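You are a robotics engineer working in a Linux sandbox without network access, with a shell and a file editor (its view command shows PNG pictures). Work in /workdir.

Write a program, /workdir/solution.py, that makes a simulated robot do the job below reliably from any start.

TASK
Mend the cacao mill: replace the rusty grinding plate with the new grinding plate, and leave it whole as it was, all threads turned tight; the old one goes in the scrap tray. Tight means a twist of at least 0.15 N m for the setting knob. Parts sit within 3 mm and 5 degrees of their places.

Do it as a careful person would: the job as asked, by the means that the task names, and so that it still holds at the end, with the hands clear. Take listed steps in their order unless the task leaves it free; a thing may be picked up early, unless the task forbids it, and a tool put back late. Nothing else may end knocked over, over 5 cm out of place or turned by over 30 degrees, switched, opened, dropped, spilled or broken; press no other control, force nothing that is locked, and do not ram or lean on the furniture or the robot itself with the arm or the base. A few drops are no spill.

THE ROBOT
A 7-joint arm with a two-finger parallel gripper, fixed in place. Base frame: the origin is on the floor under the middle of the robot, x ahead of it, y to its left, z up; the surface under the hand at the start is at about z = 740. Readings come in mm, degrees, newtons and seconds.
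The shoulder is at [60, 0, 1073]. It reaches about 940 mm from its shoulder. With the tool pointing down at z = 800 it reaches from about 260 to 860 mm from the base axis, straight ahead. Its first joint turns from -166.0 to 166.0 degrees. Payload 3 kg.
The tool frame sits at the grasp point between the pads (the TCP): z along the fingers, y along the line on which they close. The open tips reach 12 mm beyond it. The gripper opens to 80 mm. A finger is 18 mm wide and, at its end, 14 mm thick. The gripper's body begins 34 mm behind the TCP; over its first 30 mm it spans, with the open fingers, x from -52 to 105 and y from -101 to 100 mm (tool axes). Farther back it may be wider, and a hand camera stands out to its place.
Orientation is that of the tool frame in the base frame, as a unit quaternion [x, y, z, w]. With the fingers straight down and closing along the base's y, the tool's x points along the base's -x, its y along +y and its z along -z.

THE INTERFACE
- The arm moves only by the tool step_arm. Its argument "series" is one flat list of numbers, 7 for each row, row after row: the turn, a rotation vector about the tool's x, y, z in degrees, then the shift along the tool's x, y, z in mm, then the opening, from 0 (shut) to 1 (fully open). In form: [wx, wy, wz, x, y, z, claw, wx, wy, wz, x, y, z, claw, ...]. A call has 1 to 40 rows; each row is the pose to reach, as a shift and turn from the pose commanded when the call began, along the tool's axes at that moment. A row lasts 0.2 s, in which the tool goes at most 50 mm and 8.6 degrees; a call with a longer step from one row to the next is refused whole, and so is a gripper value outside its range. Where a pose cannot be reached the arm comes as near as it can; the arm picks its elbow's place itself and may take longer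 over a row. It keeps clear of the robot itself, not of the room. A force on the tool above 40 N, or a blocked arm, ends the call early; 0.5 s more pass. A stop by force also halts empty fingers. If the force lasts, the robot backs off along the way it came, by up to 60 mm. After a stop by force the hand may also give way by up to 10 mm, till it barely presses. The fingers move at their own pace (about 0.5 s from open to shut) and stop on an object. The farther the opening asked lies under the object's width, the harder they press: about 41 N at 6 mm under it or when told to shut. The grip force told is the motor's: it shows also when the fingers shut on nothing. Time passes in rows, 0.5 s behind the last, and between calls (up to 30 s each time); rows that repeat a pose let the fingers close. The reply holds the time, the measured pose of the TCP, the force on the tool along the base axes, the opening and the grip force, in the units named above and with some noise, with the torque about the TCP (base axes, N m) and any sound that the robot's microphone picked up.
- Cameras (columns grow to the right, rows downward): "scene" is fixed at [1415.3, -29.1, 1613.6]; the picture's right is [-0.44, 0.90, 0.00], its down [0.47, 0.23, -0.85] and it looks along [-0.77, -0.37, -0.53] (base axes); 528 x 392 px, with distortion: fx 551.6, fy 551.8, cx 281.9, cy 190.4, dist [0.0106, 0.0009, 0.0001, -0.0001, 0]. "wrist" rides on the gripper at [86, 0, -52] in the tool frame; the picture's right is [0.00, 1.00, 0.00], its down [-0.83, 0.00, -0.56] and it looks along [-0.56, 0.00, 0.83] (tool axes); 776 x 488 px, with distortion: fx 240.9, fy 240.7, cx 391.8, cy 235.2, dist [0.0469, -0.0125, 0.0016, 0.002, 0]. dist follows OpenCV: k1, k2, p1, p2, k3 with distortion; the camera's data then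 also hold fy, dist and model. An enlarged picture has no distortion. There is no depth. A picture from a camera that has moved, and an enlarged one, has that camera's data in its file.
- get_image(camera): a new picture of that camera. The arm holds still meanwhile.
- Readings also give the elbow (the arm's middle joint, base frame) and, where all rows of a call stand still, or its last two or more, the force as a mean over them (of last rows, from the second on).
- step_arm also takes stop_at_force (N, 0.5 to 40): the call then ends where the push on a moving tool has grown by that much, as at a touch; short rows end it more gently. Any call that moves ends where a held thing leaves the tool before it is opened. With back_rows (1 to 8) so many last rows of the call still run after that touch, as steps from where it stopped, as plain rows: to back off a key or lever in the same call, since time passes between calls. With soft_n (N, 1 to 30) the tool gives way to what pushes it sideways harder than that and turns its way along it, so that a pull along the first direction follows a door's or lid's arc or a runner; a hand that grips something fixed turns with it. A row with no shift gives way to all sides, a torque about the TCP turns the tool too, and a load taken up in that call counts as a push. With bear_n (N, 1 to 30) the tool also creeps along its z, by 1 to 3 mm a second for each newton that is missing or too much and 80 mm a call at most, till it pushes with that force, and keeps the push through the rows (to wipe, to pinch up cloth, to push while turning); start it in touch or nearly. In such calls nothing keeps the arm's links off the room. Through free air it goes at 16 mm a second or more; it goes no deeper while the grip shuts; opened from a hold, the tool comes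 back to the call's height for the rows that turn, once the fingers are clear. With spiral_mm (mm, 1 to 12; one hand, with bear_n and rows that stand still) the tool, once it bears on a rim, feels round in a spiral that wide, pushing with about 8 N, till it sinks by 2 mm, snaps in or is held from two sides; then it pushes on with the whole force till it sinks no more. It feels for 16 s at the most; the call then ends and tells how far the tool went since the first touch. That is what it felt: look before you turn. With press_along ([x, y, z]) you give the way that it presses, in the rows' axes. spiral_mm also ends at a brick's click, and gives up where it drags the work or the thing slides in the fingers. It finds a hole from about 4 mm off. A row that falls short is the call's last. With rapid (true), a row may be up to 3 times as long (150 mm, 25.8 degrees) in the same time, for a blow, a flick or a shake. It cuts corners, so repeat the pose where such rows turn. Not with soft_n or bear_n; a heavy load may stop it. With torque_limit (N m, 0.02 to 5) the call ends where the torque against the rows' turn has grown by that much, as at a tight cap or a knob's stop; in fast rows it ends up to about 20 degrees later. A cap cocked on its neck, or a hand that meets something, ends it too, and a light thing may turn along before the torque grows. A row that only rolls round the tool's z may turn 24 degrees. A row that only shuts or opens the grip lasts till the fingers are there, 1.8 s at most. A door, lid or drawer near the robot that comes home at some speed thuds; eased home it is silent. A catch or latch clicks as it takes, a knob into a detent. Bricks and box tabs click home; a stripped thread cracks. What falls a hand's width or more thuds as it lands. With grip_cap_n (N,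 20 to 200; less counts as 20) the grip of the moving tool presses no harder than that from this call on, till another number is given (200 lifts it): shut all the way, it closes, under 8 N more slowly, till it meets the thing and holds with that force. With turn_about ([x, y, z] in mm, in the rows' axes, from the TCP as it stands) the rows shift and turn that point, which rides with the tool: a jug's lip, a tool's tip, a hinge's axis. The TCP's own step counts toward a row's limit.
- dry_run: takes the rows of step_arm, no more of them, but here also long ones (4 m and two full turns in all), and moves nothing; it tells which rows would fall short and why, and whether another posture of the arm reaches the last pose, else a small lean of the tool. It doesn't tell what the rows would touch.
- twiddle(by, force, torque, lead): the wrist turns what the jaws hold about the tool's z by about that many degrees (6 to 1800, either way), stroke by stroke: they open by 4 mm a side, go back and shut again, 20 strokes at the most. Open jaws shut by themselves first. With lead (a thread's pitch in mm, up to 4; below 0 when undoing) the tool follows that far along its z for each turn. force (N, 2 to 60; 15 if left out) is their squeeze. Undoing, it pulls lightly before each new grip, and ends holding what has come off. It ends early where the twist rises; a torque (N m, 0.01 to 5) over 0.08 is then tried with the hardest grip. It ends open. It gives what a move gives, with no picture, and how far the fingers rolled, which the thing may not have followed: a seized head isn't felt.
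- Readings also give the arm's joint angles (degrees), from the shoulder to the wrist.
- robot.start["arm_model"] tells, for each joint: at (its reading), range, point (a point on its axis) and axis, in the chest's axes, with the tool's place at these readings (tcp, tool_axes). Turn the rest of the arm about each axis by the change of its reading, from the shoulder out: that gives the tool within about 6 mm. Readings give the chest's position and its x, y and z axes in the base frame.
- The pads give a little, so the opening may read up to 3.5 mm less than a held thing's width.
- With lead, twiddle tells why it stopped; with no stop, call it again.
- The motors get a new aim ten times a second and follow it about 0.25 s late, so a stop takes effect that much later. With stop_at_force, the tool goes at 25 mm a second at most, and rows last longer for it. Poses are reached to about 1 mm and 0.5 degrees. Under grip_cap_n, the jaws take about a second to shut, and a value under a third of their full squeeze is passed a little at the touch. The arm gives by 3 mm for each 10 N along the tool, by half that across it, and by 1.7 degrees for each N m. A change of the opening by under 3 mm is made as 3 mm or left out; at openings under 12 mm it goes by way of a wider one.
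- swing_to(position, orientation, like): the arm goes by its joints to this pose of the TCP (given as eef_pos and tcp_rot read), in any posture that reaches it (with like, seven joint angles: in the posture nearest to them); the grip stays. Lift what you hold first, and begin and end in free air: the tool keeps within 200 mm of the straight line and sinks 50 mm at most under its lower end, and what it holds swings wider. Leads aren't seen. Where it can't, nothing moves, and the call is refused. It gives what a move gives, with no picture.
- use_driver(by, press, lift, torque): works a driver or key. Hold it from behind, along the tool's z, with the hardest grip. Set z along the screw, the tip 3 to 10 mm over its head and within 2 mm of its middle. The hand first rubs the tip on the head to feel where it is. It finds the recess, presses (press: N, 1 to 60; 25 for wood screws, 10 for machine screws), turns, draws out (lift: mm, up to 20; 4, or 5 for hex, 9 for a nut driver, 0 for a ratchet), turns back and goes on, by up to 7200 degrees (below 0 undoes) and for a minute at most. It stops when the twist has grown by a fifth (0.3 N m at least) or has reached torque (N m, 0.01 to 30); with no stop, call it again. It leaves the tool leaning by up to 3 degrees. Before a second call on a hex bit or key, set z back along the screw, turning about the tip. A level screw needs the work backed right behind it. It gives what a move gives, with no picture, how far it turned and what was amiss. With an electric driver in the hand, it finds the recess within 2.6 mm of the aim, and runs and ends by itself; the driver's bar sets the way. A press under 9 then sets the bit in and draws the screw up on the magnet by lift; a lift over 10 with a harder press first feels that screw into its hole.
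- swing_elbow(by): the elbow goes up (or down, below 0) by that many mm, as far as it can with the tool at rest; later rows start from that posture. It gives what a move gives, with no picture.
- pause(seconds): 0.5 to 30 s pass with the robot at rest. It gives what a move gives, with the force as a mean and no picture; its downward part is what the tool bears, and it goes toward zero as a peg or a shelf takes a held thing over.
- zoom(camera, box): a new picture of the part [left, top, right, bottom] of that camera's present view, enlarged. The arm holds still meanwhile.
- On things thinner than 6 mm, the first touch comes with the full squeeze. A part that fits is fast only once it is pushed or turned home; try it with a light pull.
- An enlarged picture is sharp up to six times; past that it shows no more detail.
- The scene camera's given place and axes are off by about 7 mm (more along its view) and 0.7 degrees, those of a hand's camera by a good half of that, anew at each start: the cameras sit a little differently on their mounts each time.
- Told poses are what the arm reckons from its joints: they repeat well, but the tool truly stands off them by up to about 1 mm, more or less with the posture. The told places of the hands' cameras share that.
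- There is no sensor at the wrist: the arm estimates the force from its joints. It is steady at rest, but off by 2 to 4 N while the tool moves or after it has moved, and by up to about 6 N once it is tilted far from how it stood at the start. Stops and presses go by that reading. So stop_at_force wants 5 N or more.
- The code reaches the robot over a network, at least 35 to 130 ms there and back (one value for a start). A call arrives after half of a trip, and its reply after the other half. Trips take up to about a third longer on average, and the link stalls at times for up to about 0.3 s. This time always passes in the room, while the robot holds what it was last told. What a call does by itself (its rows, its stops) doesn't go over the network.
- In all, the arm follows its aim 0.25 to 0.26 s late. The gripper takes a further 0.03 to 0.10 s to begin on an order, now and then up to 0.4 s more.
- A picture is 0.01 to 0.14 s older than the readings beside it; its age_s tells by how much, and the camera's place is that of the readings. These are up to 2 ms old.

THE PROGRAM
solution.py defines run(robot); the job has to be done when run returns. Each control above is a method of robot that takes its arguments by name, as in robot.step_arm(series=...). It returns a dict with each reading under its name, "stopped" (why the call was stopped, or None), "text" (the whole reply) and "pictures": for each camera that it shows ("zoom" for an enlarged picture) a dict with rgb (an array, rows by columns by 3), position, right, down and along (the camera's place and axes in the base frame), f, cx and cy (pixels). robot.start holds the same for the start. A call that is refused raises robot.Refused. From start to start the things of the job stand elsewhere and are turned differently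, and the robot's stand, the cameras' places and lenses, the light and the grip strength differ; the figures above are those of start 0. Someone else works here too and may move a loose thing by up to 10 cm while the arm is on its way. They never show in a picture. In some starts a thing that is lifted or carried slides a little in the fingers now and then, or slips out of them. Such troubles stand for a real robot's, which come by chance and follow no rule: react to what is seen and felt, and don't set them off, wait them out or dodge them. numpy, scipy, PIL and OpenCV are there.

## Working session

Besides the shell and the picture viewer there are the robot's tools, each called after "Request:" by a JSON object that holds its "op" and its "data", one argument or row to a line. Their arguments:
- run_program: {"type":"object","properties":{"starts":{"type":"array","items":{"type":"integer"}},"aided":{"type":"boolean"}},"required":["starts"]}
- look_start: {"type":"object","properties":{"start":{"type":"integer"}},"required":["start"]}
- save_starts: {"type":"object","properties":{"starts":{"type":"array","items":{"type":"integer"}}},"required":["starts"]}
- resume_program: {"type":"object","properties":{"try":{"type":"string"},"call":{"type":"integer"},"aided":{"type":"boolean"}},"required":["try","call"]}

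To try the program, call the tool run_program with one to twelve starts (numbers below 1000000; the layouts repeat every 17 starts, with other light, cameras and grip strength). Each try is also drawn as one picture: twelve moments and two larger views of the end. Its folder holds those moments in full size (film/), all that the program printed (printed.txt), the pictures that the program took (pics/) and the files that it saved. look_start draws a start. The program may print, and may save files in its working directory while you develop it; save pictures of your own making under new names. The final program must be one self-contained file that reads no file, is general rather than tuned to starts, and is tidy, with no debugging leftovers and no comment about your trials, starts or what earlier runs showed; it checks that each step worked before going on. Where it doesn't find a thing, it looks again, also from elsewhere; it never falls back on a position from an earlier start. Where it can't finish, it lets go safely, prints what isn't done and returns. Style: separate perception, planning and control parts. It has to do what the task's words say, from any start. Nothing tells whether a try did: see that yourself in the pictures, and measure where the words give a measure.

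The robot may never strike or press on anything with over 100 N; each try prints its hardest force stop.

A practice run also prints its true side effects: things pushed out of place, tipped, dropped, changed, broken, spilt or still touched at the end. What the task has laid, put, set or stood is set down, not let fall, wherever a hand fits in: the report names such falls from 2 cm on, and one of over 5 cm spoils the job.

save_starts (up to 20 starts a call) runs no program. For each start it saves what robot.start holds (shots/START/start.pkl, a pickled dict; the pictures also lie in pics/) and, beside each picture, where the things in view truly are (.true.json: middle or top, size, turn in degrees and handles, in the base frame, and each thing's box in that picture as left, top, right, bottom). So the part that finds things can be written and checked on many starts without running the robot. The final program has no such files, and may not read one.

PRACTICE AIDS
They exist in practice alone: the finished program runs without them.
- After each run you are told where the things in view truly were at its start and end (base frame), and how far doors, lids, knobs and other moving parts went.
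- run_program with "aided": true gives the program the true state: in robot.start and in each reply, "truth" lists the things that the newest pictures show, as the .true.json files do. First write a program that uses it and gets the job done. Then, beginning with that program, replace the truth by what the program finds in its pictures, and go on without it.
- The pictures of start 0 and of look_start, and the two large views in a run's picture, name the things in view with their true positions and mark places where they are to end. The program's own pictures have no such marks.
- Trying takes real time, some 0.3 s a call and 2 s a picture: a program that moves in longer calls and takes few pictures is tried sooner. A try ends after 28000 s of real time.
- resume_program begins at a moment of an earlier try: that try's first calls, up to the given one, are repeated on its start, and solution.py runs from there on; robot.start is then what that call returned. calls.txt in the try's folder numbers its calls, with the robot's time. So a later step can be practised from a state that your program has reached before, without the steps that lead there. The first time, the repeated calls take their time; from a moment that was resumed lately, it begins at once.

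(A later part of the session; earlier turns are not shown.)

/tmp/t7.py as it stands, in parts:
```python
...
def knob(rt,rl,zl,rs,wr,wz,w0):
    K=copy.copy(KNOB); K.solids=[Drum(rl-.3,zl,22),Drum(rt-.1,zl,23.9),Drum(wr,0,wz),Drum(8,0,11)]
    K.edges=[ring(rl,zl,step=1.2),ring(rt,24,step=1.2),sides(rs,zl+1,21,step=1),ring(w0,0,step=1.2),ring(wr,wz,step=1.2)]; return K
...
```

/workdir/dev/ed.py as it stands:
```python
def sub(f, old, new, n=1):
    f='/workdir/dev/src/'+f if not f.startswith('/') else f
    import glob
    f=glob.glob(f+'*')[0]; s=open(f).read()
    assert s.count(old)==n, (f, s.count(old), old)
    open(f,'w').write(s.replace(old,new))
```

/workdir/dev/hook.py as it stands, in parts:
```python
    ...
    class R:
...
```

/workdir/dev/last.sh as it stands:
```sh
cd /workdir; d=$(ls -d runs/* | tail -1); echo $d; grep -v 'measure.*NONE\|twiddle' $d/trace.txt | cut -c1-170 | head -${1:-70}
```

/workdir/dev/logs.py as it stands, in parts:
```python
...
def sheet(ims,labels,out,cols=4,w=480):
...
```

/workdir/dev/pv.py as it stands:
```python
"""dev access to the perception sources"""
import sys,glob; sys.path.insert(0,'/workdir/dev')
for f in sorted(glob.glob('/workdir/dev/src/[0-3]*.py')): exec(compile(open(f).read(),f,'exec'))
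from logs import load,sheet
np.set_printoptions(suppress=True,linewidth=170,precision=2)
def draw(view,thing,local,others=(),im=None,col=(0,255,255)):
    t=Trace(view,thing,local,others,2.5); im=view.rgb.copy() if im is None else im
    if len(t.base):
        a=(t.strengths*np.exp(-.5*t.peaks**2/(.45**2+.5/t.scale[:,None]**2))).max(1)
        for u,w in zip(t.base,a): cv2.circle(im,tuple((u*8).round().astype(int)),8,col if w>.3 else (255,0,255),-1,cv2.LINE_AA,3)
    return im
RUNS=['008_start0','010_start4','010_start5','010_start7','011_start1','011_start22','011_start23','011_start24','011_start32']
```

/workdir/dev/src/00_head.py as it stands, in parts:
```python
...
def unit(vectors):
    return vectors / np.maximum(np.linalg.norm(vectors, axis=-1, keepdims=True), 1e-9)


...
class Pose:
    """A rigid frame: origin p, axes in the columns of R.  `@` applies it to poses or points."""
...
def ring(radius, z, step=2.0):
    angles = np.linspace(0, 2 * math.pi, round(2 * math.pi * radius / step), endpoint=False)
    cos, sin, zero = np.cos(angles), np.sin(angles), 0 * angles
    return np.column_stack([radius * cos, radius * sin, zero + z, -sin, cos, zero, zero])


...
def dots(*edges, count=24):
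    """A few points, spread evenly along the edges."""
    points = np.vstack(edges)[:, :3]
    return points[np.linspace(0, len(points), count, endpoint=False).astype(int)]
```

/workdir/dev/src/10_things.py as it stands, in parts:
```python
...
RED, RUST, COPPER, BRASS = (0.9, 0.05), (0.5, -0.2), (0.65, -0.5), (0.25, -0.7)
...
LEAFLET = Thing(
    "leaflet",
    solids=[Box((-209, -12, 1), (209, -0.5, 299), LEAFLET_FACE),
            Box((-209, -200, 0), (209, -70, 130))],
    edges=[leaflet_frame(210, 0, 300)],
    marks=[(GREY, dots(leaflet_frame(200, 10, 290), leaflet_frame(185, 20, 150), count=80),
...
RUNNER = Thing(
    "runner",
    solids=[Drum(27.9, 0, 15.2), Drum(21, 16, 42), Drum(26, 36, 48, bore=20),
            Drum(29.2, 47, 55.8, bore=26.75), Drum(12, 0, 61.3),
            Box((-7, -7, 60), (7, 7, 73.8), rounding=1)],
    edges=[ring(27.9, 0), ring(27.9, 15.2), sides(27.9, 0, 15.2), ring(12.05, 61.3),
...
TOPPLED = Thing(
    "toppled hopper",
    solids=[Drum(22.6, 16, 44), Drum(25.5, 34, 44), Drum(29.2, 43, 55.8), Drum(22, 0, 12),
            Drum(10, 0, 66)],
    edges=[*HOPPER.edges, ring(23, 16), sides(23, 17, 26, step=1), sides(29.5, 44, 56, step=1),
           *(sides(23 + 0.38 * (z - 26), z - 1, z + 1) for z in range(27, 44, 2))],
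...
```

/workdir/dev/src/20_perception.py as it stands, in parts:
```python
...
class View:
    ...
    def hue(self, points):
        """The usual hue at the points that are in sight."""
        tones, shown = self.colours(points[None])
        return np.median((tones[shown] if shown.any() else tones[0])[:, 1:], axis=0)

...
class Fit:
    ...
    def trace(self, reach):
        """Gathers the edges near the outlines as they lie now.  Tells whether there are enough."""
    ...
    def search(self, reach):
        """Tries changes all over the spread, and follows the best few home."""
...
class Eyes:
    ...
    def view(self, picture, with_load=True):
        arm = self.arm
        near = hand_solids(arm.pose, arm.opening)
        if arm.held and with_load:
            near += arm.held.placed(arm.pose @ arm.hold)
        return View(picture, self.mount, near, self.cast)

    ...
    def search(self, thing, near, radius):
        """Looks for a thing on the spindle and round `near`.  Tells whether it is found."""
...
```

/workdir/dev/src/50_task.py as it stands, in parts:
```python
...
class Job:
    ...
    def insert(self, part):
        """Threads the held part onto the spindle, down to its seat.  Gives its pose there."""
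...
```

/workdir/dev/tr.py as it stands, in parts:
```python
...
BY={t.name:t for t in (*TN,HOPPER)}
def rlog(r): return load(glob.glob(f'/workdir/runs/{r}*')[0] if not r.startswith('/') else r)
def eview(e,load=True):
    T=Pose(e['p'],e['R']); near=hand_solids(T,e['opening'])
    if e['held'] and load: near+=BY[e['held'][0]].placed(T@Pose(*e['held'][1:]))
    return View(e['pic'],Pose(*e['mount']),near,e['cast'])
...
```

```bash
cd /workdir; sh dev/last.sh 100
```

```text
runs/056_start115
 372.2 FETCH runner
 372.2 PARK 
 377.6    !! None ['heard: thud'] [415.8, -455.7, 932.3] [1.4, 1.2, 0.6] [-40.1, 15.6, -12.3, 120.4, 5.0, 44.5, -54.7]
 377.6 DROPPED runner [-188.9   11.5  102.8]
 379.0 TROUBLE ('the runner slipped out of the fingers',)
 379.0 BACK_OFF 
 381.7 FIND runner
 381.7   fallen {'any_way': True} runner err [-4.4 -7.3  9.1] yaw 6.2 tilt 90/105 sup 0.72 #5
 381.7 FETCH runner
 396.9   at [ 368.9 -531.7  826.6] [48. 30.  0.] q [ -70.   38.    4.  100.   29.   59. -134.] gap 104
 396.9   fallen {} runner err [-3.5 -8.3  7.9] yaw 5.0 tilt 89/105 sup 0.88 #6
 403.3   feel False [ 0.3 -1.4  6.2] [2.1 2.  2.4]
 420.3   feel False [-1.7 -2.2 15.5] [-3.7  0.1 -0.8]
 423.5 FIND runner
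 423.5   fallen {'any_way': True} runner NONE true [425.0, -475.0, 797.0] yaw 166.0 tilt 22 sup 0.52 #12
 423.5   fallen {'any_way': True} runner err [  66.3 -190.8  -22.2] yaw 34.0 tilt 130/22 sup 0.63 #13
 423.5 TROUBLE ('no clear way to stand the runner up',)
 423.5 BACK_OFF 
 446.8 FIND runner
 446.8   fallen {'any_way': True} runner NONE true [425.0, -475.0, 797.0] yaw 166.0 tilt 22 sup 0.54 #19
 446.8   fallen {'any_way': True} runner NONE true [425.0, -475.0, 797.0] yaw 166.0 tilt 22 sup 0.51 #20
 475.8   at [ 481.5 -651.1  970.1] [-90.  15.   0.] q [-22.  52. -49.  76.  35.  55.  18.] gap 194
 475.8   fallen {'any_way': True} runner err [  53.  -184.2  -13. ] yaw 14.0 tilt 60/22 sup 0.56 #26
 475.8 FETCH runner
 490.4   at [ 478.2 -668.5  833.9] [-87.   1.   0.] q [-39.  70. -39.  52.  40.  68.  16.] gap 87
 490.4   fallen {} runner NONE true [425.0, -475.0, 797.0] yaw 166.0 tilt 22 sup 0.23 #27
 491.6 FIND runner
 491.6   fallen {'any_way': True} runner NONE true [425.0, -475.0, 797.0] yaw 166.0 tilt 22 sup 0.48 #33
 491.6   fallen {'any_way': True} runner err [  54.4 -178.6  -22.5] yaw 4.2 tilt 49/22 sup 0.58 #34
 513.0   at [ 479.8 -661.2  826.4] [-87.   1.   0.] q [-37.  69. -39.  55.  40.  66.  16.] gap 90
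 513.0   fallen {} runner err [  58.7 -179.4  -27.9] yaw 4.9 tilt 46/22 sup 0.52 #35
 515.7   at [ 484.6 -661.8  822.2] [-87.   4.  -0.] q [-35.  68. -40.  60.  40.  60.  16.] gap 95
 515.7   fallen {} runner err [  59.7 -181.2  -33.1] yaw 5.5 tilt 43/22 sup 0.61 #36
 518.6   at [ 486.  -682.5  837.1] [-93.   7.   0.] q [-36.  70. -41.  54.  39.  61.  22.] gap 89
 518.6   fallen {} runner NONE true [425.0, -475.0, 797.0] yaw 166.0 tilt 22 sup 0.19 #37
 519.8 FIND runner
 519.8   fallen {'any_way': True} runner err [  57.3 -179.1  -22.2] yaw 24.0 tilt 50/22 sup 0.57 #43
 533.5   at [ 482.4 -662.2  826.4] [-87.   0.   0.] q [-38.  70. -38.  53.  39.  67.  16.] gap 87
 533.5   fallen {} runner err [  58.8 -179.6  -27.8] yaw 23.5 tilt 46/22 sup 0.60 #44
 536.2   at [ 484.6 -662.5  821.5] [-87.   4.  -0.] q [-36.  69. -39.  58.  39.  62.  16.] gap 92
 536.2   fallen {} runner err [  59.4 -180.9  -32.2] yaw 23.2 tilt 44/22 sup 0.60 #45
 540.4   feel True [-0.3 -0.5 -0. ] [-1.5  0.1  0.5]
 555.5   feel True [-0.7 -0.5  0.5] [-2.4  0.   0.1]
 558.6 FIND runner
 558.6   fallen {'any_way': True} runner err [  74.  -188.7  -23.6] yaw 24.0 tilt 110/22 sup 0.92 #51
 558.6 TROUBLE ('no clear way to stand the runner up',)
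 558.6 BACK_OFF 
 572.9 FIND runner
 572.9   fallen {'any_way': True} runner NONE true [425.0, -475.0, 797.0] yaw 166.0 tilt 22 sup 0.45 #57
 572.9   fallen {'any_way': True} runner NONE true [425.0, -475.0, 797.0] yaw 166.0 tilt 22 sup 0.42 #58
 598.5   at [ 496.4 -624.9  947.4] [60.  0.  0.] q [ -42.   49.  -20.   65.   16.   69. -122.] gap 174
 598.5   fallen {'any_way': True} runner err [ 0.7 -1.5  2.1] yaw -0.5 tilt 22/22 sup 0.62 #64
 598.5 FETCH runner
 616.8   at [ 420.6 -490.2  880. ] [-104.  -22.    0.] q [-22.  42. -44.  98.  44.  75.  21.] gap 137
 616.8   fallen {} runner err [-0.4 -0.6  1.9] yaw 1.8 tilt 21/22 sup 0.77 #65
 620.7   feel True [0.5 0.2 0.2] [-0.2  0.9  0.6]
 626.2   shut 16.0 [ 1.  -0.5  0.3]
 628.3   held runner err [ 1.3 -0.2 -0.1] yaw 0.4 tilt 21/21 ('slid', array([-0.2,  0. ,  1.9]), 0.0) sup 0.56 #66
 628.3 PARK 
 631.3   at [ 284.8 -426.6  875.2] [-103.   -1.   -2.] q [  5.  23. -64. 138.  33.  40.  18.] gap 217
 631.3   held runner err [ 1.9  0.6 -0.2] yaw 0.3 tilt 0/2 ('slid', array([ 0.1,  0. , -0.1]), 0.0) sup 0.58 #68
 636.1   feel False [ 0.2  0.5 17.2] [-1.1  1.3 -3.6]
 639.2   measure runner err [0.1 0.4 0.9] yaw 1.8 tilt 0/0 sup 0.75 #69
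 639.2 FETCH rusty plate
 644.1   at [ 605.3 -466.9  936.3] [-120.  -42.   -0.] q [-31.  54. -33.  65.  62.  94.  51.] gap 113
 644.1   measure rusty plate err [-0.7  0.   0.9] yaw -0.0 tilt 0/0 sup 0.89 #70
 649.7   feel True [0.4 0.2 0.1] [ 1.9  2.6 -1. ]
 654.5   measure rusty plate err [-0.1  0.1  0.5] yaw -0.1 tilt 0/0 sup 0.87 #71
 661.3   shut 55.0 [1.2 2.1 0.3]
 665.7   held rusty plate err [-0.2  0.4  1.2] yaw -0.0 tilt 0/0 ('slid', array([0.4, 0. , 0. ]), 0.2) sup 0.89 #72
 670.6   at [ 400.3 -586.7  817.8] [-150.  -42.    0.] q [-42.  56. -38.  86.  75.  80.  43.] gap 111
 670.6 FIND scrap tray
 679.8   at [ 425.2 -428.7  960.4] [-0.  0.  0.] q [ -3.  15. -48. 122.  15.  48. -60.] gap 216
 679.8   measure scrap tray err [-1.1 -0.1  0.4] yaw -0.1 tilt 7/6 sup 0.59 #82
 687.3   at [ 439.7 -613.   816.5] [-130.  -42.    0.] q [-53.  70. -31.  52.  63.  94.  44.] gap 50
 687.3   measure scrap tray err [ 0.2 -0.1  0.2] yaw 0.2 tilt 7/6 sup 0.65 #83
 687.3   held rusty plate err [-0.3  0.4  0.6] yaw -0.1 tilt 0/0 ('slid', array([-0.1,  0. ,  0.1]), 0.2) sup 0.82 #84
 692.3   feel False [ 0.3 -0.6 17.4] [-0.2  2.6 -2.5]
 695.4   measure rusty plate err [-0.4 -1.4 -1.2] yaw -0.1 tilt 0/6 sup 0.75 #85
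 695.4 FETCH new plate
 699.2   at [ 437.4 -426.5  815.3] [-63. -42.  -0.] q [-27.  56. -34.  80.  30.  97.  -5.] gap 72
 699.2   measure new plate err [-0.7 -0.7  1. ] yaw -0.1 tilt 0/0 sup 0.79 #86
 703.6   feel True [-0.3 -0.3  0.2] [1.3 2.4 0.8]
 704.5   measure new plate err [-0.5 -0.5  1.2] yaw -0.0 tilt 0/0 sup 0.89 #87
 711.3   shut 55.0 [-0.1  2.8  0.3]
 713.5   held new plate err [-0.5  0.5  1.5] yaw 0.1 tilt 0/0 ('slid', array([ 0.3,  0. , -0.1]), 0.2) sup 0.83 #88
 713.5 INSERT new plate
 718.3   at [ 604.6 -466.2  936.7] [-120.  -42.    0.] q [-30.  54. -34.  66.  63.  93.  51.] gap 114
 718.3   measure mill's stand err [-0.8  0.5 -0.1] yaw -0.2 tilt 0/0 sup 0.72 #89
 718.3   held new plate err [0.5 0.8 0.9] yaw 0.2 tilt 0/0 ('slid', array([-0.,  0.,  0.]), 0.1) sup 0.87 #90
 735.6   feel False [0.1 0.4 6.6] [ 0.9  2.5 -2.1]
 740.1   measure new plate err [-0.8 -0.2  1.5] yaw -0.0 tilt 0/0 sup 0.91 #91
 744.6   at [ 245.3 -489.4  923.4] [-120.    0.    0.] q [ -4.  20. -66. 131.  28.  43.  32.] gap 198
 744.6   measure runner err [ 0.7 -0.1  0.8] yaw 5.2 tilt 0/0 sup 0.66 #92
 744.6   measure hopper err [0.2 0.2 0.4] yaw 0.0 tilt 2/0 sup 0.90 #93
 744.6 FETCH runner
 750.0   at [ 283.  -426.5  872.5] [-8.  0.  0.] q [-19.  12. -41. 141.  16.  31. -66.] gap 139
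 750.0   measure runner err [-0.  -0.1  0.9] yaw -0.8 tilt 0/0 sup 0.76 #94
 754.5   feel True [-0.4  0.4 -0.2] [-1.3 -0.3 -0.2]
 757.4   measure runner err [-0.2  0.1  0.8] yaw -0.1 tilt 0/0 sup 0.75 #95
```

```bash
cd /workdir; cat dev/logs.py; cat dev/tfall.py; cat dev/base.py; ls runs | head -80 | tr '\n' ' '
```

```text
import pickle,cv2,numpy as np
def load(f):
    L=pickle.load(open(f if f.endswith('pkl') else f+'/log.pkl','rb'))
    for e in L:
        e['pic']=dict(e['pic']); e['pic']['rgb']=cv2.imdecode(e['pic']['rgb'],1)[:,:,::-1].copy()
    return L
def sheet(ims,labels,out,cols=4,w=480):
    t=[]
    for im,l in zip(ims,labels):
        im=cv2.resize(np.ascontiguousarray(im[:,:,::-1]),(w,int(w*im.shape[0]/im.shape[1])),interpolation=cv2.INTER_AREA)
        cv2.putText(im,l,(3,14),0,0.5,(255,0,255),1); t.append(im)
    h=max(i.shape[0] for i in t); M=np.zeros((h*((len(t)+cols-1)//cols),w*cols,3),np.uint8)
    for k,i in enumerate(t): M[(k//cols)*h:(k//cols)*h+i.shape[0],(k%cols)*w:(k%cols+1)*w]=i
    cv2.imwrite(out,M)
from tr import *
import time
from multiprocessing import Pool
BY[LEAFLET.name]=LEAFLET
CASES={'035':KNOB,'036':KNOB,'037':KNOB,'038':KNOB,'039':CRANK,'040':CRANK,'041':CRANK,'042':CRANK,'043':OLD_PLATE,'045':OLD_PLATE}
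ALL=dict(CASES,**{'0%d'%k:TOPPLED for k in range(26,35)})
TN[TOPPLED]='copper hopper'; TC[TOPPLED]=TC[HOPPER]
def one(a):
    r,k=a; th=ALL[r]; L=rlog(r); e=L[k]; w=L[k-1]; t=e['truth'][TN[th]]; c=np.array(t['centre'],float); b=ebench(e); others=b.obstacles()
    v=eview(w); G=[]
    for bl in th.blobs or RUNNER.blobs:
        G.append([(g,s) for g,s in spot(v,blob(*bl),grid(np.r_[b.where[STAND].p[:2],b.level],260,5),count=12) if not v.hides(g.p[None]+15*UP,others)[0]][:4])
    g=min((g for gs in G for g,_ in gs),key=lambda g:apart(g.p,c)+30*b.on_spindle(g))
    up=None
    if th is not TOPPLED:
        ey=Eyes.__new__(Eyes); ey.bench=b; ey.close=lambda *a,**k: eview(e); ey.accept=lambda v,t,p,s,l:(round(s,2))
        gs=[x for x,_ in spot(v,th.marks,grid(np.r_[c[:2],b.level],60,5),range(0,360,10) if th is CRANK else (0,))][:1]
        up=[ey.measure(th,b.rests(th,x),12,any_turn=True) for x in gs]
    v=eview(e); t0=time.time()
    p,s=rummage(v,th,b.tumbles(th,g.p),others)
    if th is TOPPLED: up=round(rummage(v,RUNNER,b.tumbles(RUNNER,g.p),others)[1],2)
    ds=[[round(apart(g.p,c)) for g,s in gs] for gs in G]
    return f"{r} #{k} {th.name[:7]} up {up} spots {ds} err {(p@TC[th]-c).round()} tilt {p.tilt:.0f}/{t['tilt']} sup {s:.2f} {time.time()-t0:.0f}s", draw(v,th,v.camera.inverse()@p,others)
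if __name__=='__main__':
    with Pool(2) as P: res=P.map(one,[(r,k) for r in (sys.argv[1:] or CASES) for k in (2,4,6)],1)
    print('\n'.join(r[0] for r in res)); sheet([r[1] for r in res],[r[0][:7] for r in res],'/tmp/a.png',3 if len(res)<13 else 6,500 if len(res)<13 else 300)
import numpy as np, cv2, math, pickle
from scipy.spatial.transform import Rotation as Rot

def down(yaw, lean=0.0):
    """tool pointing down; camera looks toward azimuth yaw; lean>0 tips fingers toward that azimuth"""
    return (Rot.from_euler('z', yaw, degrees=True) * Rot.from_euler('y', 180 - lean, degrees=True)).as_matrix()

class Arm:
    def __init__(s, robot):
        s.r = robot; s.claw = 1.0; s.take(robot.start)
    def take(s, rep):
        s.rep = rep
        s.p = np.array(rep['eef_pos'], float); s.R = Rot.from_quat(rep['tcp_rot']).as_matrix()
        s.f = np.array(rep['ft_force'], float)
        return rep
    def rows(s, p, R, claw, v=40, w=8):
        d = s.R.T @ (np.array(p, float) - s.p); rv = np.degrees(Rot.from_matrix(s.R.T @ R).as_rotvec())
        n = max(1, math.ceil(np.linalg.norm(d) / v), math.ceil(np.linalg.norm(rv) / w))
        return [[*(rv * k / n), *(d * k / n), claw] for k in range(1, n + 1)]
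    def go(s, p, R=None, claw=None, v=40, w=8, hold=1, **kw):
        R = s.R if R is None else R
        if claw is not None: s.claw = claw
        while True:
            rows = s.rows(p, R, s.claw, v, w)
            rows += [rows[-1]] * hold
            rep = s.take(s.r.step_arm(series=[float(x) for r in rows[:40] for x in r], **kw))
            if len(rows) <= 40 or rep['stopped']: return rep
    def say(s, tag=''):
        print('---', tag, s.rep['stopped']); print(s.rep['text'])
def truth(rep):
    return {t['name']: t for t in rep.get('truth', [])}
def show(rep, *names):
    T = truth(rep)
    for n in names:
        if n in T: print('   ', n, T[n]['centre'], T[n]['yaw'], T[n]['tilt'], T[n]['foot_top_z'])
def brief(rep, tag=''):
    keep = [l for l in rep['text'].split('\n') if not l.startswith(('chest', 'elbow', 'joints allow', 'truth'))]
    print('>>', tag, rep['stopped'], ' | '.join(keep))
def proj(c, P):
    d = np.array(P) - c['position']
    return np.array([c['cx'] + c['f'] * d @ c['right'] / (d @ c['along']), c['cy'] + c['f'] * d @ c['down'] / (d @ c['along'])])
def zoomat(robot, a, P, half, cam='wrist', sc=None):
    if cam == 'wrist':
        c = dict(position=a.p + a.R @ [86, 0, -52], right=a.R[:, 1], down=a.R @ [-0.8273, 0, -0.5618], along=a.R @ [-0.5618, 0, 0.8273], f=240.9, cx=391.8, cy=235.2); asp = 488 / 776
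    else:
        c = sc; asp = 392 / 528
    u = proj(c, P)
    return robot.zoom(camera=cam, box=[int(u[0] - half), int(u[1] - half * asp), int(u[0] + half), int(u[1] + half * asp)])
import json
SC0 = {"position": np.array([1415.3, -29.1, 1613.6]), "right": [-0.4351, 0.9004, 0.0], "down": [0.4749, 0.2295, -0.8496], "along": [-0.765, -0.3696, -0.5275], "f": 551.6, "cx": 281.9, "cy": 190.4}
ALL = ('setting knob', 'mill crank', 'mill runner', 'copper hopper', 'rusty grinding plate', 'grinding plate')
def brief(rep, tag=''):
    print('>>', tag, rep['t'], rep['eef_pos'], 'F', rep['ft_force'], 'T', rep['wrist_torque'], 'o', rep['opening'], rep['finger_force'], (rep['stopped'] or '')[:70], rep.get('sound', ''))
def show(rep, *names):
    T = truth(rep)
    print('    ', '; '.join('%s %s y%d t%d' % (n.replace('grinding ', '').replace('mill ', ''), [int(x) for x in T[n]['centre']], T[n]['yaw'], T[n]['tilt']) for n in names if n in T))
002_start0 003_start0 004_start0 005_start0 006_start0 007_start0 008_start0 009_start0 010_start1 010_start11 010_start4 010_start5 010_start6 010_start7 011_start1 011_start22 011_start23 011_start24 011_start32 012_start22 013_start32 014_start32 015_start32 016_start1 016_start22 016_start24 017_start22 017_start23 017_start3 017_start9 018_start102 018_start104 018_start106 018_start110 018_start112 020_start110 021_start113 021_start114 021_start115 021_start116 021_start118 022_start204 022_start205 022_start206 022_start207 022_start208 022_start209 022_start210 022_start211 022_start212 022_start213 022_start214 022_start218 026_start115 027_start115 028_start115 029_start115 030_start115 031_start115 032_start115 033_start115 034_start115 035_start115 036_start115 037_start115 038_start115 039_start115 040_start115 041_start115 042_start115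 043_start115 044_start115 045_start115 046_start115 047_start115 048_start115 049_start115 050_start115 051_start115 052_start213 
```

```bash
cd /workdir; cat dev/tr.py; cd dev; cat > /tmp/fp.py <<'E'
import sys; sys.path.insert(0,'/workdir/dev')
from tr import *
L=rlog('056'); M=rlog('055')
sheet([L[k]['pic']['rgb'] for k in (5,12,13,26,34,45,51,57)]+[M[k]['pic']['rgb'] for k in (12,13,19,34)],[str(k) for k in (5,12,13,26,34,45,51,57,12,13,19,34)],'/tmp/a.png',4,400)
E
python /tmp/fp.py
```

```text
"""truth helpers for perception tests"""
from pv import *
import pickle,json,glob
from logs import sheet
TN={KNOB:'setting knob',CRANK:'mill crank',RUNNER:'mill runner',OLD_PLATE:'rusty grinding plate',NEW_PLATE:'grinding plate',TRAY:'scrap tray',STAND:'cacao mill stand',LEAFLET:'leaflet'}
TC={HOPPER:(0,0,36),KNOB:(0,0,12),CRANK:(39.5,0,23),RUNNER:(0,0,37.5),OLD_PLATE:(0,0,8),NEW_PLATE:(0,0,8),TRAY:(0,0,10),STAND:(0,0,78)}
def true(T,th,myaw):
    if th is LEAFLET: t=T['leaflet']; return Pose.level(t['centre'][:2]+[740],t['yaw']+180)@Pose((0,96,0))
    if th is TRAY: t=T['scrap']; return Pose.level(t['top'][:2]+[752],t['yaw'])
    t=T[TN[th]]; R=turn('z',t['yaw'])
    if th is CRANK: R=R@turn('y',t['tilt'])
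    if th is NEW_PLATE and t['tilt']>3: R=Rotation.from_rotvec(-t['tilt']*heading(myaw),degrees=True).as_matrix()@R
    return Pose(np.array(t['centre'])-R@TC[th],R)
def shot(i):
    s=pickle.load(open(f'/workdir/shots/{i}/start.pkl','rb')); T={}
    for f in glob.glob(f'/workdir/shots/{i}/pics/*.true.json'):
        for t in json.load(open(f))['things']: T[t['name']]=t
    return s,T
def fingers(e):
    T=Pose(e['p'],e['R']); o=e['opening']/2; out=[]
    for s in (1,-1):
        F=T@Pose(R=np.diag([1,s,1]))
        out+=[Box((-10,o-1,-12),(11,o+16,13),F),Box((-12,o+5,-22),(12,o+28,0),F),Box((-12,o+14,-40),(14,o+45,-15),F)]
    return out+[Box((-30,-101,-100),(22,101,-33),T)]
CAL=pickle.load(open('/workdir/dev/cal2.pkl','rb'))[0]
BY={t.name:t for t in (*TN,HOPPER)}
def rlog(r): return load(glob.glob(f'/workdir/runs/{r}*')[0] if not r.startswith('/') else r)
def eview(e,load=True):
    T=Pose(e['p'],e['R']); near=hand_solids(T,e['opening'])
    if e['held'] and load: near+=BY[e['held'][0]].placed(T@Pose(*e['held'][1:]))
    return View(e['pic'],Pose(*e['mount']),near,e['cast'])
def ebench(e):
    b=Bench(); b.where={BY[n]:Pose(*P) for n,P in e['where'].items()}; b.board=e['board']; b.level=e['level']; return b
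```

View /tmp/a.png

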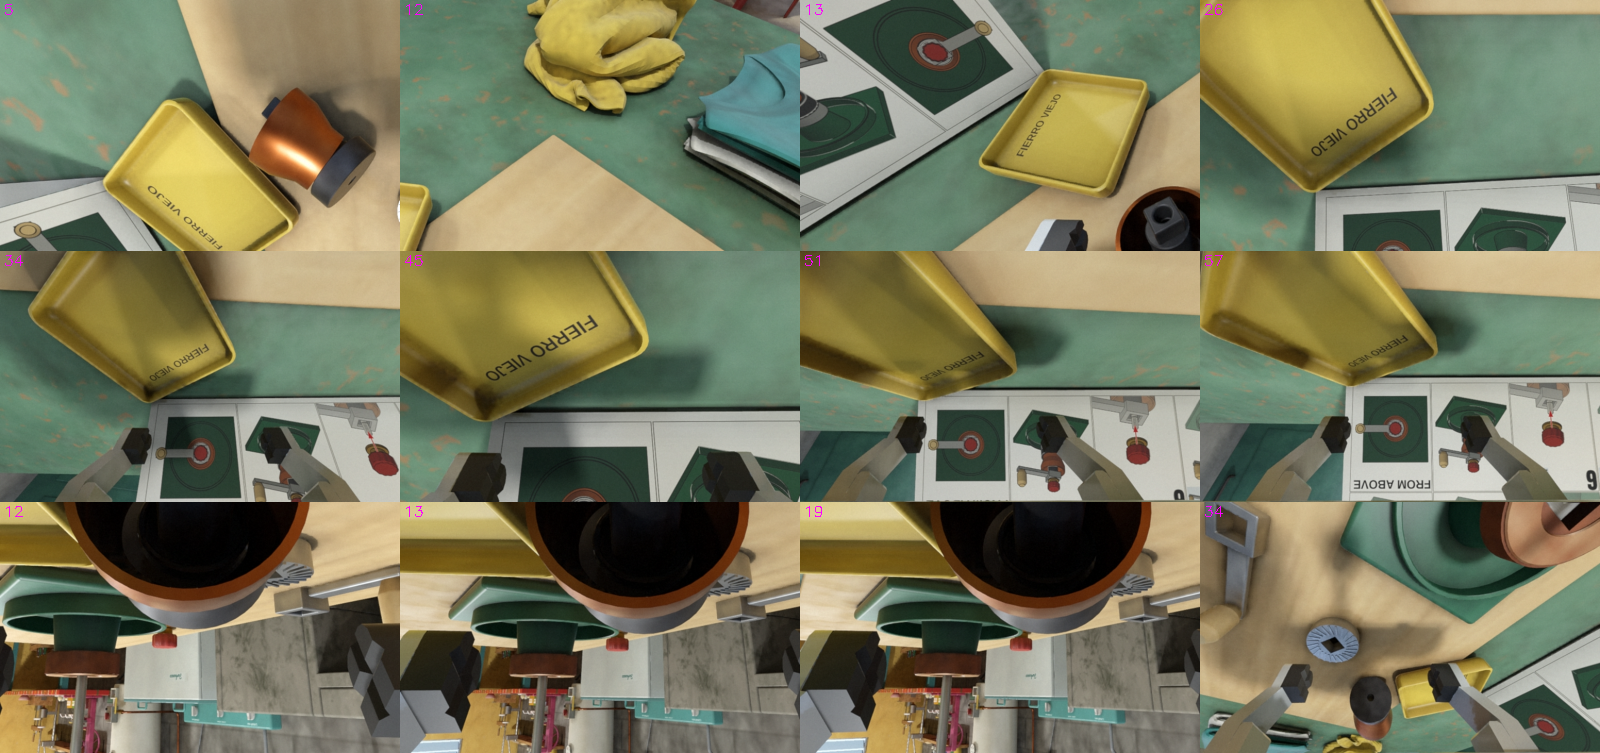

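```bash
cd /workdir; for d in runs/05[24]* runs/02[12]*; do if grep -q slipped $d/trace.txt; then echo == $d; grep -B4 -A9 'TROUBLE.*slipped' $d/trace.txt | grep -v twiddle | cut -c1-150; fi; done | head -150
```

```text
== runs/052_start401
 380.1   feel True [-0.5 -0.5 -0. ] [2.5 2.2 1.5]
 384.9   measure rusty plate err [-0.7 -0.7 -0.3] yaw -0.0 tilt 0/0 sup 0.85 #42
 391.5   shut 55.2 [1.2 1.4 1.3]
 395.5    !! stopped in row 17: the held thing left the tool; the commanded pose is now the measured one [] [716.2, 304.6, 927.0] [2.2, 3.1, 1.1] [34.
 395.5 TROUBLE ('the rusty plate slipped out of the fingers',)
 395.5 BACK_OFF 
 398.6 FIND rusty plate
 398.6   measure rusty plate err [ 0.6 -1.  -0.1] yaw 4.6 tilt 0/16 sup 0.64 #44
 398.6 FETCH rusty plate
 410.3   at [719.1 298.9 937.1] [-64. -42.  -0.] q [18. 46. -5. 74. 46. 77. 61.] gap 120
 410.3   measure rusty plate err [-1.2  1.5 -0.6] yaw -15.1 tilt 0/16 sup 0.59 #45
 413.9   at [716.1 301.3 936.8] [-54. -42.  -0.] q [18. 51. -4. 64. 42. 86. 57.] gap 117
 413.9   measure rusty plate err [-1.4  1.  -1.2] yaw -29.0 tilt 0/16 sup 0.59 #46
 417.2   at [716.4 301.3 936.9] [-53. -42.   0.] q [17. 51. -4. 63. 42. 87. 57.] gap 117
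== runs/052_start409
 502.0   feel True [ 0.5  0.2 -0.6] [-4.2 -0.1 -1.5]
 505.0   measure new plate err [-0.1  0.4  1.4] yaw 0.5 tilt 0/0 sup 0.86 #55
 509.6   shut 55.1 [-2.7 -0.  -2.6]
 512.2    !! stopped in row 8: the held thing left the tool; the commanded pose is now the measured one [] [761.1, 235.2, 815.2] [-3.2, -0.5, -1.6] [3
 512.2 TROUBLE ('the new plate slipped out of the fingers',)
 512.2 BACK_OFF 
 515.1 FIND new plate
 515.1   measure new plate err [-1.2  0.1  1.2] yaw 0.6 tilt 0/0 sup 0.87 #57
 515.1 FETCH new plate
 525.5   at [760.6 235.8 813.3] [-68.  -0.   0.] q [ 30.  54. -16.  76.  16.  52.  79.] gap 93
 525.5   fallen {} new plate err [-1.  -0.6  0.7] yaw 0.5 tilt 0/0 sup 0.76 #58
 529.5   feel True [ 0.1  0.2 -0.5] [-1.5  0.4 -0.5]
 532.0   shut 55.2 [-2.1  0.2 -0.2]
 534.2   held new plate err [-0.4  0.5  0.9] yaw -0.2 tilt 0/0 ('slid', array([ 0.5,  0. , -0.4]), 0.3) sup 0.77 #59
== runs/054_start410
 397.9   feel True [-0.2 -0.3 -0.5] [-0.2 -1.8  0.3]
 402.9   measure rusty plate err [-0.5 -1.3 -0.4] yaw 0.3 tilt 0/0 sup 0.87 #42
 409.7   shut 55.1 [ 0.5 -2.2  2.6]
 413.5    !! stopped in row 17: the held thing left the tool; the commanded pose is now the measured one ['heard: thud'] [643.8, 368.4, 927.0] [-0.6, 
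 413.5 TROUBLE ('the rusty plate slipped out of the fingers',)
 413.5 BACK_OFF 
 416.7 FIND rusty plate
 416.7   measure rusty plate err [-0.1 -1.   0. ] yaw -0.1 tilt 0/0 sup 0.91 #44
 416.7 FETCH rusty plate
 421.4   at [645.  369.4 936.4] [105. -42.  -0.] q [ 38.  47.   6.  71. -40.  88. -50.] gap 115
 421.4   measure rusty plate err [-0.2 -0.8  0.2] yaw -0.1 tilt 0/0 sup 0.91 #45
 427.4   feel True [-0.3  0.2 -0.3] [ 0.1 -2.3  0.2]
 432.4   measure rusty plate err [-0.4 -1.4 -0.5] yaw -0.0 tilt 0/0 sup 0.87 #46
 439.2   shut 55.1 [ 0.2 -2.3 -1.2]
== runs/054_start411
 490.2   shut 15.9 [-0.1 -3.  -0. ]
 492.4   held runner err [ 0.3 -0.6  1.1] yaw -0.1 tilt 0/0 ('slid', array([-0.1,  0. ,  4.8]), 0.0) sup 0.81 #59
 492.4 INSERT runner
 495.4    !! stopped in row 10: the held thing left the tool; the commanded pose is now the measured one ['heard: thud'] [741.0, 198.0, 987.0] [0.8, -
 495.4 TROUBLE ('the runner slipped out of the fingers',)
 495.4 BACK_OFF 
 498.3 FIND runner
 498.3   measure runner err [ 1.5 -0.4  0.5] yaw 0.3 tilt 0/0 sup 0.73 #61
 498.3 FETCH runner
 501.7   at [727.8 211.9 874.5] [-45.  -0.  -0.] q [ 26.  40. -11.  90.   9.  51.  58.] gap 97
 501.7   fallen {} runner err [0.7 0.3 1.6] yaw 0.0 tilt 0/0 sup 0.77 #62
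 505.7   feel True [ 0.2 -0.3  0.3] [ 3.  -1.1  0.7]
 513.0   shut 15.9 [ 1.4 -1.9  0.4]
 515.9   held runner err [-0.3  0.5  0.7] yaw 0.5 tilt 1/0 ('slid', array([-0.4, -0. , -0.9]), 0.0) sup 0.76 #63
== runs/054_start416
 337.1   feel True [ 0.   0.2 -0.3] [0.6 0.9 1.7]
 338.1   measure runner err [-1.4 -0.4  0. ] yaw 0.2 tilt 0/0 sup 0.79 #36
 345.0   shut 15.9 [1.5 1.7 0.4]
 347.0    !! stopped in row 8: the held thing left the tool; the commanded pose is now the measured one [] [148.0, 651.6, 943.3] [-0.5, 0.1, -0.6] [52
 347.0 TROUBLE ('the runner slipped out of the fingers',)
 347.0 BACK_OFF 
 349.8 FIND runner
 349.8   measure runner err [-1.3  0.3  0.1] yaw -1.0 tilt 0/0 sup 0.77 #38
 349.8 FETCH runner
 355.1   at [147.1 649.1 996.5] [134.   0.  -0.] q [ 52.  27.  36.  99. -18.  60. -41.] gap 183
 355.1   measure runner err [-1.6  0.2  0.3] yaw 0.9 tilt 0/0 sup 0.76 #39
 361.9   feel True [-0.2 -0.1  0.7] [0.  1.3 3.1]
 367.0   measure runner err [-1.3  0.3  0.1] yaw 0.1 tilt 0/0 sup 0.78 #40
 373.9   shut 15.9 [0.2 2.1 1.4]
== runs/054_start421
 378.3   feel True [-0.2  0.5 -0.2] [-0.6 -2.3  0.3]
 383.1   measure rusty plate err [-0.5  0.6  1. ] yaw 0.1 tilt 0/0 sup 0.86 #43
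 385.9   shut 55.7 [ 0.1 -1.3  0.7]
 387.6    !! stopped in row 7: the held thing left the tool; the commanded pose is now the measured one [] [604.9, -466.6, 857.7] [0.7, -2.1, -1.9] [-
 387.6 TROUBLE ('the rusty plate slipped out of the fingers',)
 387.6 BACK_OFF 
 392.5 FIND rusty plate
 392.5   measure rusty plate err [-0.2  1.1  1.9] yaw 0.3 tilt 0/0 sup 0.89 #45
 392.5 FETCH rusty plate
 396.9   at [ 605.1 -465.8  937.1] [ 45. -42.  -0.] q [-21.  46. -15.  75. -32.  73. -64.] gap 114
 396.9   measure rusty plate err [-0.2  1.3  1.7] yaw 0.5 tilt 0/0 sup 0.79 #46
 402.5   feel True [-0.6  0.3  0.6] [-2.1 -0.3 -0.4]
 406.4   measure rusty plate err [-0.6  0.8  1.1] yaw 0.4 tilt 0/0 sup 0.83 #47
 411.0   shut 55.9 [-1.3 -0.4 -0.2]
== runs/021_start113
 274.9   measure setting knob err [-1.2 -0.1  0.7] yaw -0.0 tilt 0/0 sup 0.72 #27
 290.8   shut 26.5 [-1.  -1.1 -1.1]
 292.1    !! stopped in row 4: the held thing left the tool; the commanded pose is now the measured one [] [704.6, -467.2, 951.7] [-1.0, -1.2, -0.6] [
 292.1 TROUBLE ('the setting knob slipped out of the fingers',)
 292.1 BACK_OFF 
 294.9 FIND setting knob
 294.9   measure setting knob err [-0.  -1.3  1.4] yaw 0.0 tilt 0/0 sup 0.65 #29
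 294.9 FETCH setting knob
 297.4   at [ 704.7 -468.4  967.3] [139.   0.  -0.] q [ -41.   63.   15.   36.  -13.   83. -172.] gap 136
 297.4   measure setting knob err [-0.4 -1.5  1.2] yaw 0.0 tilt 0/0 sup 0.62 #30
 301.5   feel True [ 0.5  0.2 -0.2] [-0.8 -0.9  1.3]
 306.4   measure setting knob err [-0.1 -1.3  1.3] yaw 0.0 tilt 0/0 sup 0.68 #31
 316.0   measure setting knob err [-1.3 -0.4  0.7] yaw -0.0 tilt 0/0 sup 0.72 #32
== runs/022_start205
 514.8   feel True [0.3 0.2 0.2] [-0.2 -0.6  0.2]
 516.7   measure runner err [-0.4  2.7  1.2] yaw 0.3 tilt 0/0 sup 0.66 #64
 523.2   shut 15.9 [0.5 0.3 0.5]
 524.8    !! stopped in row 6: the held thing left the tool; the commanded pose is now the measured one [] [742.5, -222.3, 862.4] [-0.3, -1.0, -0.6] [
 524.8 TROUBLE ('the runner slipped out of the fingers',)
 524.8 BACK_OFF 
 527.5 FIND runner
 527.5   measure runner err [0.4 1.8 1.6] yaw 0.0 tilt 0/0 sup 0.67 #66
 527.5   measure runner err [0.4 1.8 1.6] yaw 0.8 tilt 0/0 sup 0.69 #67
 527.5   measure hopper err [0.5 1.9 0.5] yaw 0.0 tilt 0/0 sup 0.86 #68
 527.5 FETCH runner
 530.8   at [ 737.3 -222.   876. ] [91. -0. -0.] q [ -24.   42.    8.   86.   -6.   52. -106.] gap 142
 530.8   measure runner err [0.4 1.9 1.9] yaw 1.9 tilt 0/0 sup 0.68 #69
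 535.1   feel True [ 0.2 -0.1  0.2] [ 0.3 -1.2  0.7]
== runs/022_start218
 428.0   feel True [ 0.3 -0.1 -0.6] [0.5 0.8 0. ]
 432.9   measure new plate err [0.6 1.  1.3] yaw 0.0 tilt 20/20 sup 0.76 #49
 439.5   shut 55.6 [ 1.3  0.7 -0.8]
 441.5    !! stopped in row 7: the held thing left the tool; the commanded pose is now the measured one [] [768.6, -84.7, 807.1] [0.9, 1.1, -0.6] [-1.
 441.5 TROUBLE ('the new plate slipped out of the fingers',)
 441.5 BACK_OFF 
 444.6 FIND new plate
 444.6   measure new plate err [1.3 0.5 1.7] yaw 0.7 tilt 20/20 sup 0.79 #51
 444.6 FETCH new plate
 447.1   at [768.8 -85.4 810.5] [-41.  -9.   1.] q [-2. 53. -9. 76. 16. 60. 25.] gap 75
 447.1   measure new plate err [1.4 0.6 1.7] yaw 0.4 tilt 20/20 sup 0.79 #52
 451.6   feel True [ 0.1  0.3 -0.4] [2.  0.8 0.5]
 452.5   measure new plate err [1.  0.7 1.4] yaw 0.6 tilt 20/20 sup 0.76 #53
 455.3   shut 55.6 [1.7 1.1 0.1]
--
 603.7   shut 29.6 [ 0.6  1.8 -0.4]
 606.1   held crank err [0.3 0.2 0.4] yaw 0.1 tilt 1/0 ('slid', array([ 2.1,  0. , -1.6]), 0.0) sup 0.83 #79
 606.1 INSERT crank
 608.3    !! stopped in row 7: the held thing left the tool; the commanded pose is now the measured one ['heard: thud'] [707.4, 112.4, 910.3] [0.1, 1.
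 608.3 TROUBLE ('the crank slipped out of the fingers',)
 608.3 BACK_OFF 
 611.8 FIND crank
 611.8   measure crank NONE true [617.0, 116.0, 766.0] yaw -133.0 tilt 90 sup 0.26 #81
 611.8   measure crank NONE true [617.0, 116.0, 766.0] yaw -133.0 tilt 90 sup 0.17 #82
 611.8   measure crank NONE true [617.0, 116.0, 766.0] yaw -133.0 tilt 90 sup 0.15 #83
 611.8   measure crank NONE true [617.0, 116.0, 766.0] yaw -133.0 tilt 90 sup 0.21 #84
 611.8   measure crank NONE true [617.0, 116.0, 766.0] yaw -133.0 tilt 90 sup 0.23 #85
 637.3   at [693.9 111.3 970.3] [-180.   15.   -0.] q [ -16.   36.   33.   86.  -15.   78. -161.] gap 152
 637.3   measure crank NONE true [617.0, 116.0, 766.0] yaw -133.0 tilt 90 sup 0.35 #87
```

```bash
cd /workdir/dev; cat pv.py | head -30; cat > /tmp/hue.py <<'E'
import sys; sys.path.insert(0,'/workdir/dev')
from tr import *
import re
BY[LEAFLET.name]=LEAFLET
P1=dots(ring(28.1,55.8)); P2=dots(ring(28,50))
for d in sorted(glob.glob('/workdir/runs/05[2-6]*')):
    L=None; out=[]
    for l in open(d+'/trace.txt'):
        m=re.search(r'(measure|fallen \{.*\}) runner err \[(.*?)\].* #(\d+)',l)
        if not m: continue
        L=L or rlog(d); k=int(m[3])
        if k+1>=len(L) or 'runner' not in L[k+1]['where']: continue
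        pose=Pose(*L[k+1]['where']['runner']); err=np.linalg.norm([float(x) for x in m[2].split()]); v=eview(L[k])
        out.append('%s%s%.2f/%.2f'%('F' if 'fallen' in m[1] else '', 'X' if err>30 else ' ', v.hue(pose@P1)[0], v.hue(pose@P2)[0]))
    print(d[-12:],' '.join(out))
E
python /tmp/hue.py
```

```text
"""dev access to the perception sources"""
import sys,glob; sys.path.insert(0,'/workdir/dev')
for f in sorted(glob.glob('/workdir/dev/src/[0-3]*.py')): exec(compile(open(f).read(),f,'exec'))
from logs import load,sheet
np.set_printoptions(suppress=True,linewidth=170,precision=2)
def draw(view,thing,local,others=(),im=None,col=(0,255,255)):
    t=Trace(view,thing,local,others,2.5); im=view.rgb.copy() if im is None else im
    if len(t.base):
        a=(t.strengths*np.exp(-.5*t.peaks**2/(.45**2+.5/t.scale[:,None]**2))).max(1)
        for u,w in zip(t.base,a): cv2.circle(im,tuple((u*8).round().astype(int)),8,col if w>.3 else (255,0,255),-1,cv2.LINE_AA,3)
    return im
RUNS=['008_start0','010_start4','010_start5','010_start7','011_start1','011_start22','011_start23','011_start24','011_start32']
052_start213  0.41/0.48  0.62/0.57  0.47/0.47  0.57/0.50  0.58/0.46  0.54/0.29  0.55/0.26
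052_start218  0.46/0.36  0.62/0.50  0.47/0.46  0.59/0.53  0.59/0.38  0.59/0.37
052_start400  0.49/0.40  0.61/0.50  0.50/0.51  0.58/0.37  0.58/0.33  0.47/0.18  0.47/0.18
052_start401  0.47/0.39  0.62/0.50  0.46/0.42  0.60/0.48  0.64/0.51  0.46/0.22  0.46/0.28
052_start402  0.48/0.25  0.54/0.47  0.52/0.51  0.54/0.47  0.49/0.31  0.49/0.23
052_start403  0.47/0.36  0.60/0.50  0.55/0.45  0.61/0.52  0.60/0.41  0.61/0.45
052_start404  0.46/0.36  0.49/0.37  0.62/0.56  0.62/0.52  0.63/0.45  0.63/0.42
052_start405  0.48/0.36  0.62/0.51  0.62/0.55  0.60/0.54  0.52/0.37  0.51/0.35
052_start406  0.50/0.37  0.56/0.54  0.54/0.55  0.55/0.45  0.50/0.39  0.51/0.39
052_start407  0.47/0.34  0.63/0.54  0.49/0.52  0.60/0.56  0.60/0.43  0.60/0.44
052_start408  0.45/0.30  0.61/0.51  0.57/0.56  0.60/0.52  0.48/0.30  0.48/0.35
052_start409  0.58/0.53  0.57/0.55  0.22/0.27  0.57/0.57  0.57/0.56  0.58/0.55
053_start115 F 0.59/0.62 F 0.06/0.07  0.58/0.47  0.59/0.48  0.53/0.54  0.60/0.49  0.57/0.48  0.57/0.46
054_start410  0.48/0.38  0.63/0.39  0.63/0.55  0.63/0.40  0.48/0.32  0.49/0.31
054_start411  0.36/0.44  0.62/0.51  0.36/0.48  0.59/0.57  0.52/0.32  0.57/0.45  0.57/0.46  0.60/0.47  0.56/0.49  0.50/0.21  0.49/0.19
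054_start412  0.43/0.37  0.47/0.38  0.56/0.56  0.59/0.53  0.58/0.49  0.57/0.48
054_start413  0.50/0.35  0.60/0.57  0.57/0.41  0.59/0.57  0.52/0.33  0.52/0.32
054_start414  0.61/0.46  0.62/0.53  0.61/0.54  0.61/0.56  0.61/0.38  0.61/0.41
054_start415  0.44/0.36  0.65/0.56  0.42/0.53  0.64/0.55  0.63/0.49  0.63/0.49
054_start416  0.47/0.38  0.59/0.52  0.51/0.20  0.47/0.28  0.46/0.30  0.52/0.36  0.60/0.43  0.62/0.37  0.46/0.18  0.46/0.21
054_start417  0.49/0.37  0.62/0.52  0.57/0.41  0.59/0.53  0.59/0.41  0.59/0.43
054_start418  0.45/0.33  0.64/0.55  0.43/0.48  0.58/0.45  0.60/0.45  0.45/0.35  0.45/0.34
054_start419  0.52/0.31  0.58/0.38  0.52/0.49  0.58/0.41  0.52/0.35  0.53/0.35
054_start420  0.47/0.37  0.62/0.53  0.54/0.45  0.62/0.54  0.61/0.49  0.62/0.48
054_start421  0.47/0.39  0.49/0.41  0.61/0.53  0.60/0.46  0.61/0.35  0.62/0.36
055_start115 F 0.57/0.61 F 0.71/0.44 FX0.13/0.11 FX0.06/0.05 FX0.06/0.05 FX0.03/0.03 F 0.60/0.61 F 0.71/0.46 F 0.55/0.59 F 0.71/0.45 F 0.56/0.59 F 0.71/0.46 F 0.55/0.59
056_start115 F 0.55/0.58 F 0.08/0.09 FX0.03/0.03 FX-0.01/-0.19 FX-0.02/-0.24 FX-0.00/-0.22 FX0.00/-0.21 FX-0.04/-0.24 FX0.02/-0.23 FX0.03/0.05 FX0.04/0.04 F 0.50/0.55  0.56/0.41  0.52/0.46  0.45/0.40  0.47/0.41  0.47/0.43
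```

```bash
cd /workdir/dev; export OMP_NUM_THREADS=1; python tfall.py 026 027 028 029 030 031 032 033 034 > /tmp/before.txt 2>&1; python - <<'E'
import sys; sys.path.insert(0,'/workdir/dev')
from ed import sub
sub('20','''    """Whether the colours bear a pose out: rust or steel on a plate, brass under the knob."""
''','''    """Whether the colours bear a pose out: a plate's face, the hopper's wall, the knob's ends."""
''')
sub('20','''    facing = pose.R[:, 2] @ unit(view.camera.p - pose.p)
''','''    if thing in (RUNNER, TOPPLED) and pose.tilt > 30:
        return view.hue(pose @ dots(ring(28, 50)))[0] > COPPER[0] / 3
    facing = pose.R[:, 2] @ unit(view.camera.p - pose.p)
''')
E
python tfall.py 026 027 028 029 030 031 032 033 034 > /tmp/after.txt 2>&1; paste -d'\n' /tmp/before.txt /tmp/after.txt | cut -c1-150
```

```text
multiprocessing.pool.RemoteTraceback: 
multiprocessing.pool.RemoteTraceback: 
"""
"""
Traceback (most recent call last):
Traceback (most recent call last):
  File "/workdir/dev/tfall.py", line 9, in one
  File "/workdir/dev/tfall.py", line 9, in one
    r,k=a; th=ALL[r]; L=rlog(r); e=L[k]; w=L[k-1]; t=e['truth'][TN[th]]; c=np.array(t['centre'],float); b=ebench(e); others=b.obstacles()
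  File "/workdir/dev/tr.py", line 27, in rlog
  File "/workdir/dev/tr.py", line 27, in rlog
    def rlog(r): return load(glob.glob(f'/workdir/runs/{r}*')[0] if not r.startswith('/') else r)
  File "/workdir/dev/logs.py", line 3, in load
  File "/workdir/dev/logs.py", line 3, in load
    L=pickle.load(open(f if f.endswith('pkl') else f+'/log.pkl','rb'))
FileNotFoundError: [Errno 2] No such file or directory: '/workdir/runs/026_start115/log.pkl'
FileNotFoundError: [Errno 2] No such file or directory: '/workdir/runs/026_start115/log.pkl'
"""
"""


The above exception was the direct cause of the following exception:
The above exception was the direct cause of the following exception:


Traceback (most recent call last):
Traceback (most recent call last):
  File "/workdir/dev/tfall.py", line 25, in <module>
  File "/workdir/dev/tfall.py", line 25, in <module>
    with Pool(2) as P: res=P.map(one,[(r,k) for r in (sys.argv[1:] or CASES) for k in (2,4,6)],1)
FileNotFoundError: [Errno 2] No such file or directory: '/workdir/runs/026_start115/log.pkl'
FileNotFoundError: [Errno 2] No such file or directory: '/workdir/runs/026_start115/log.pkl'
```

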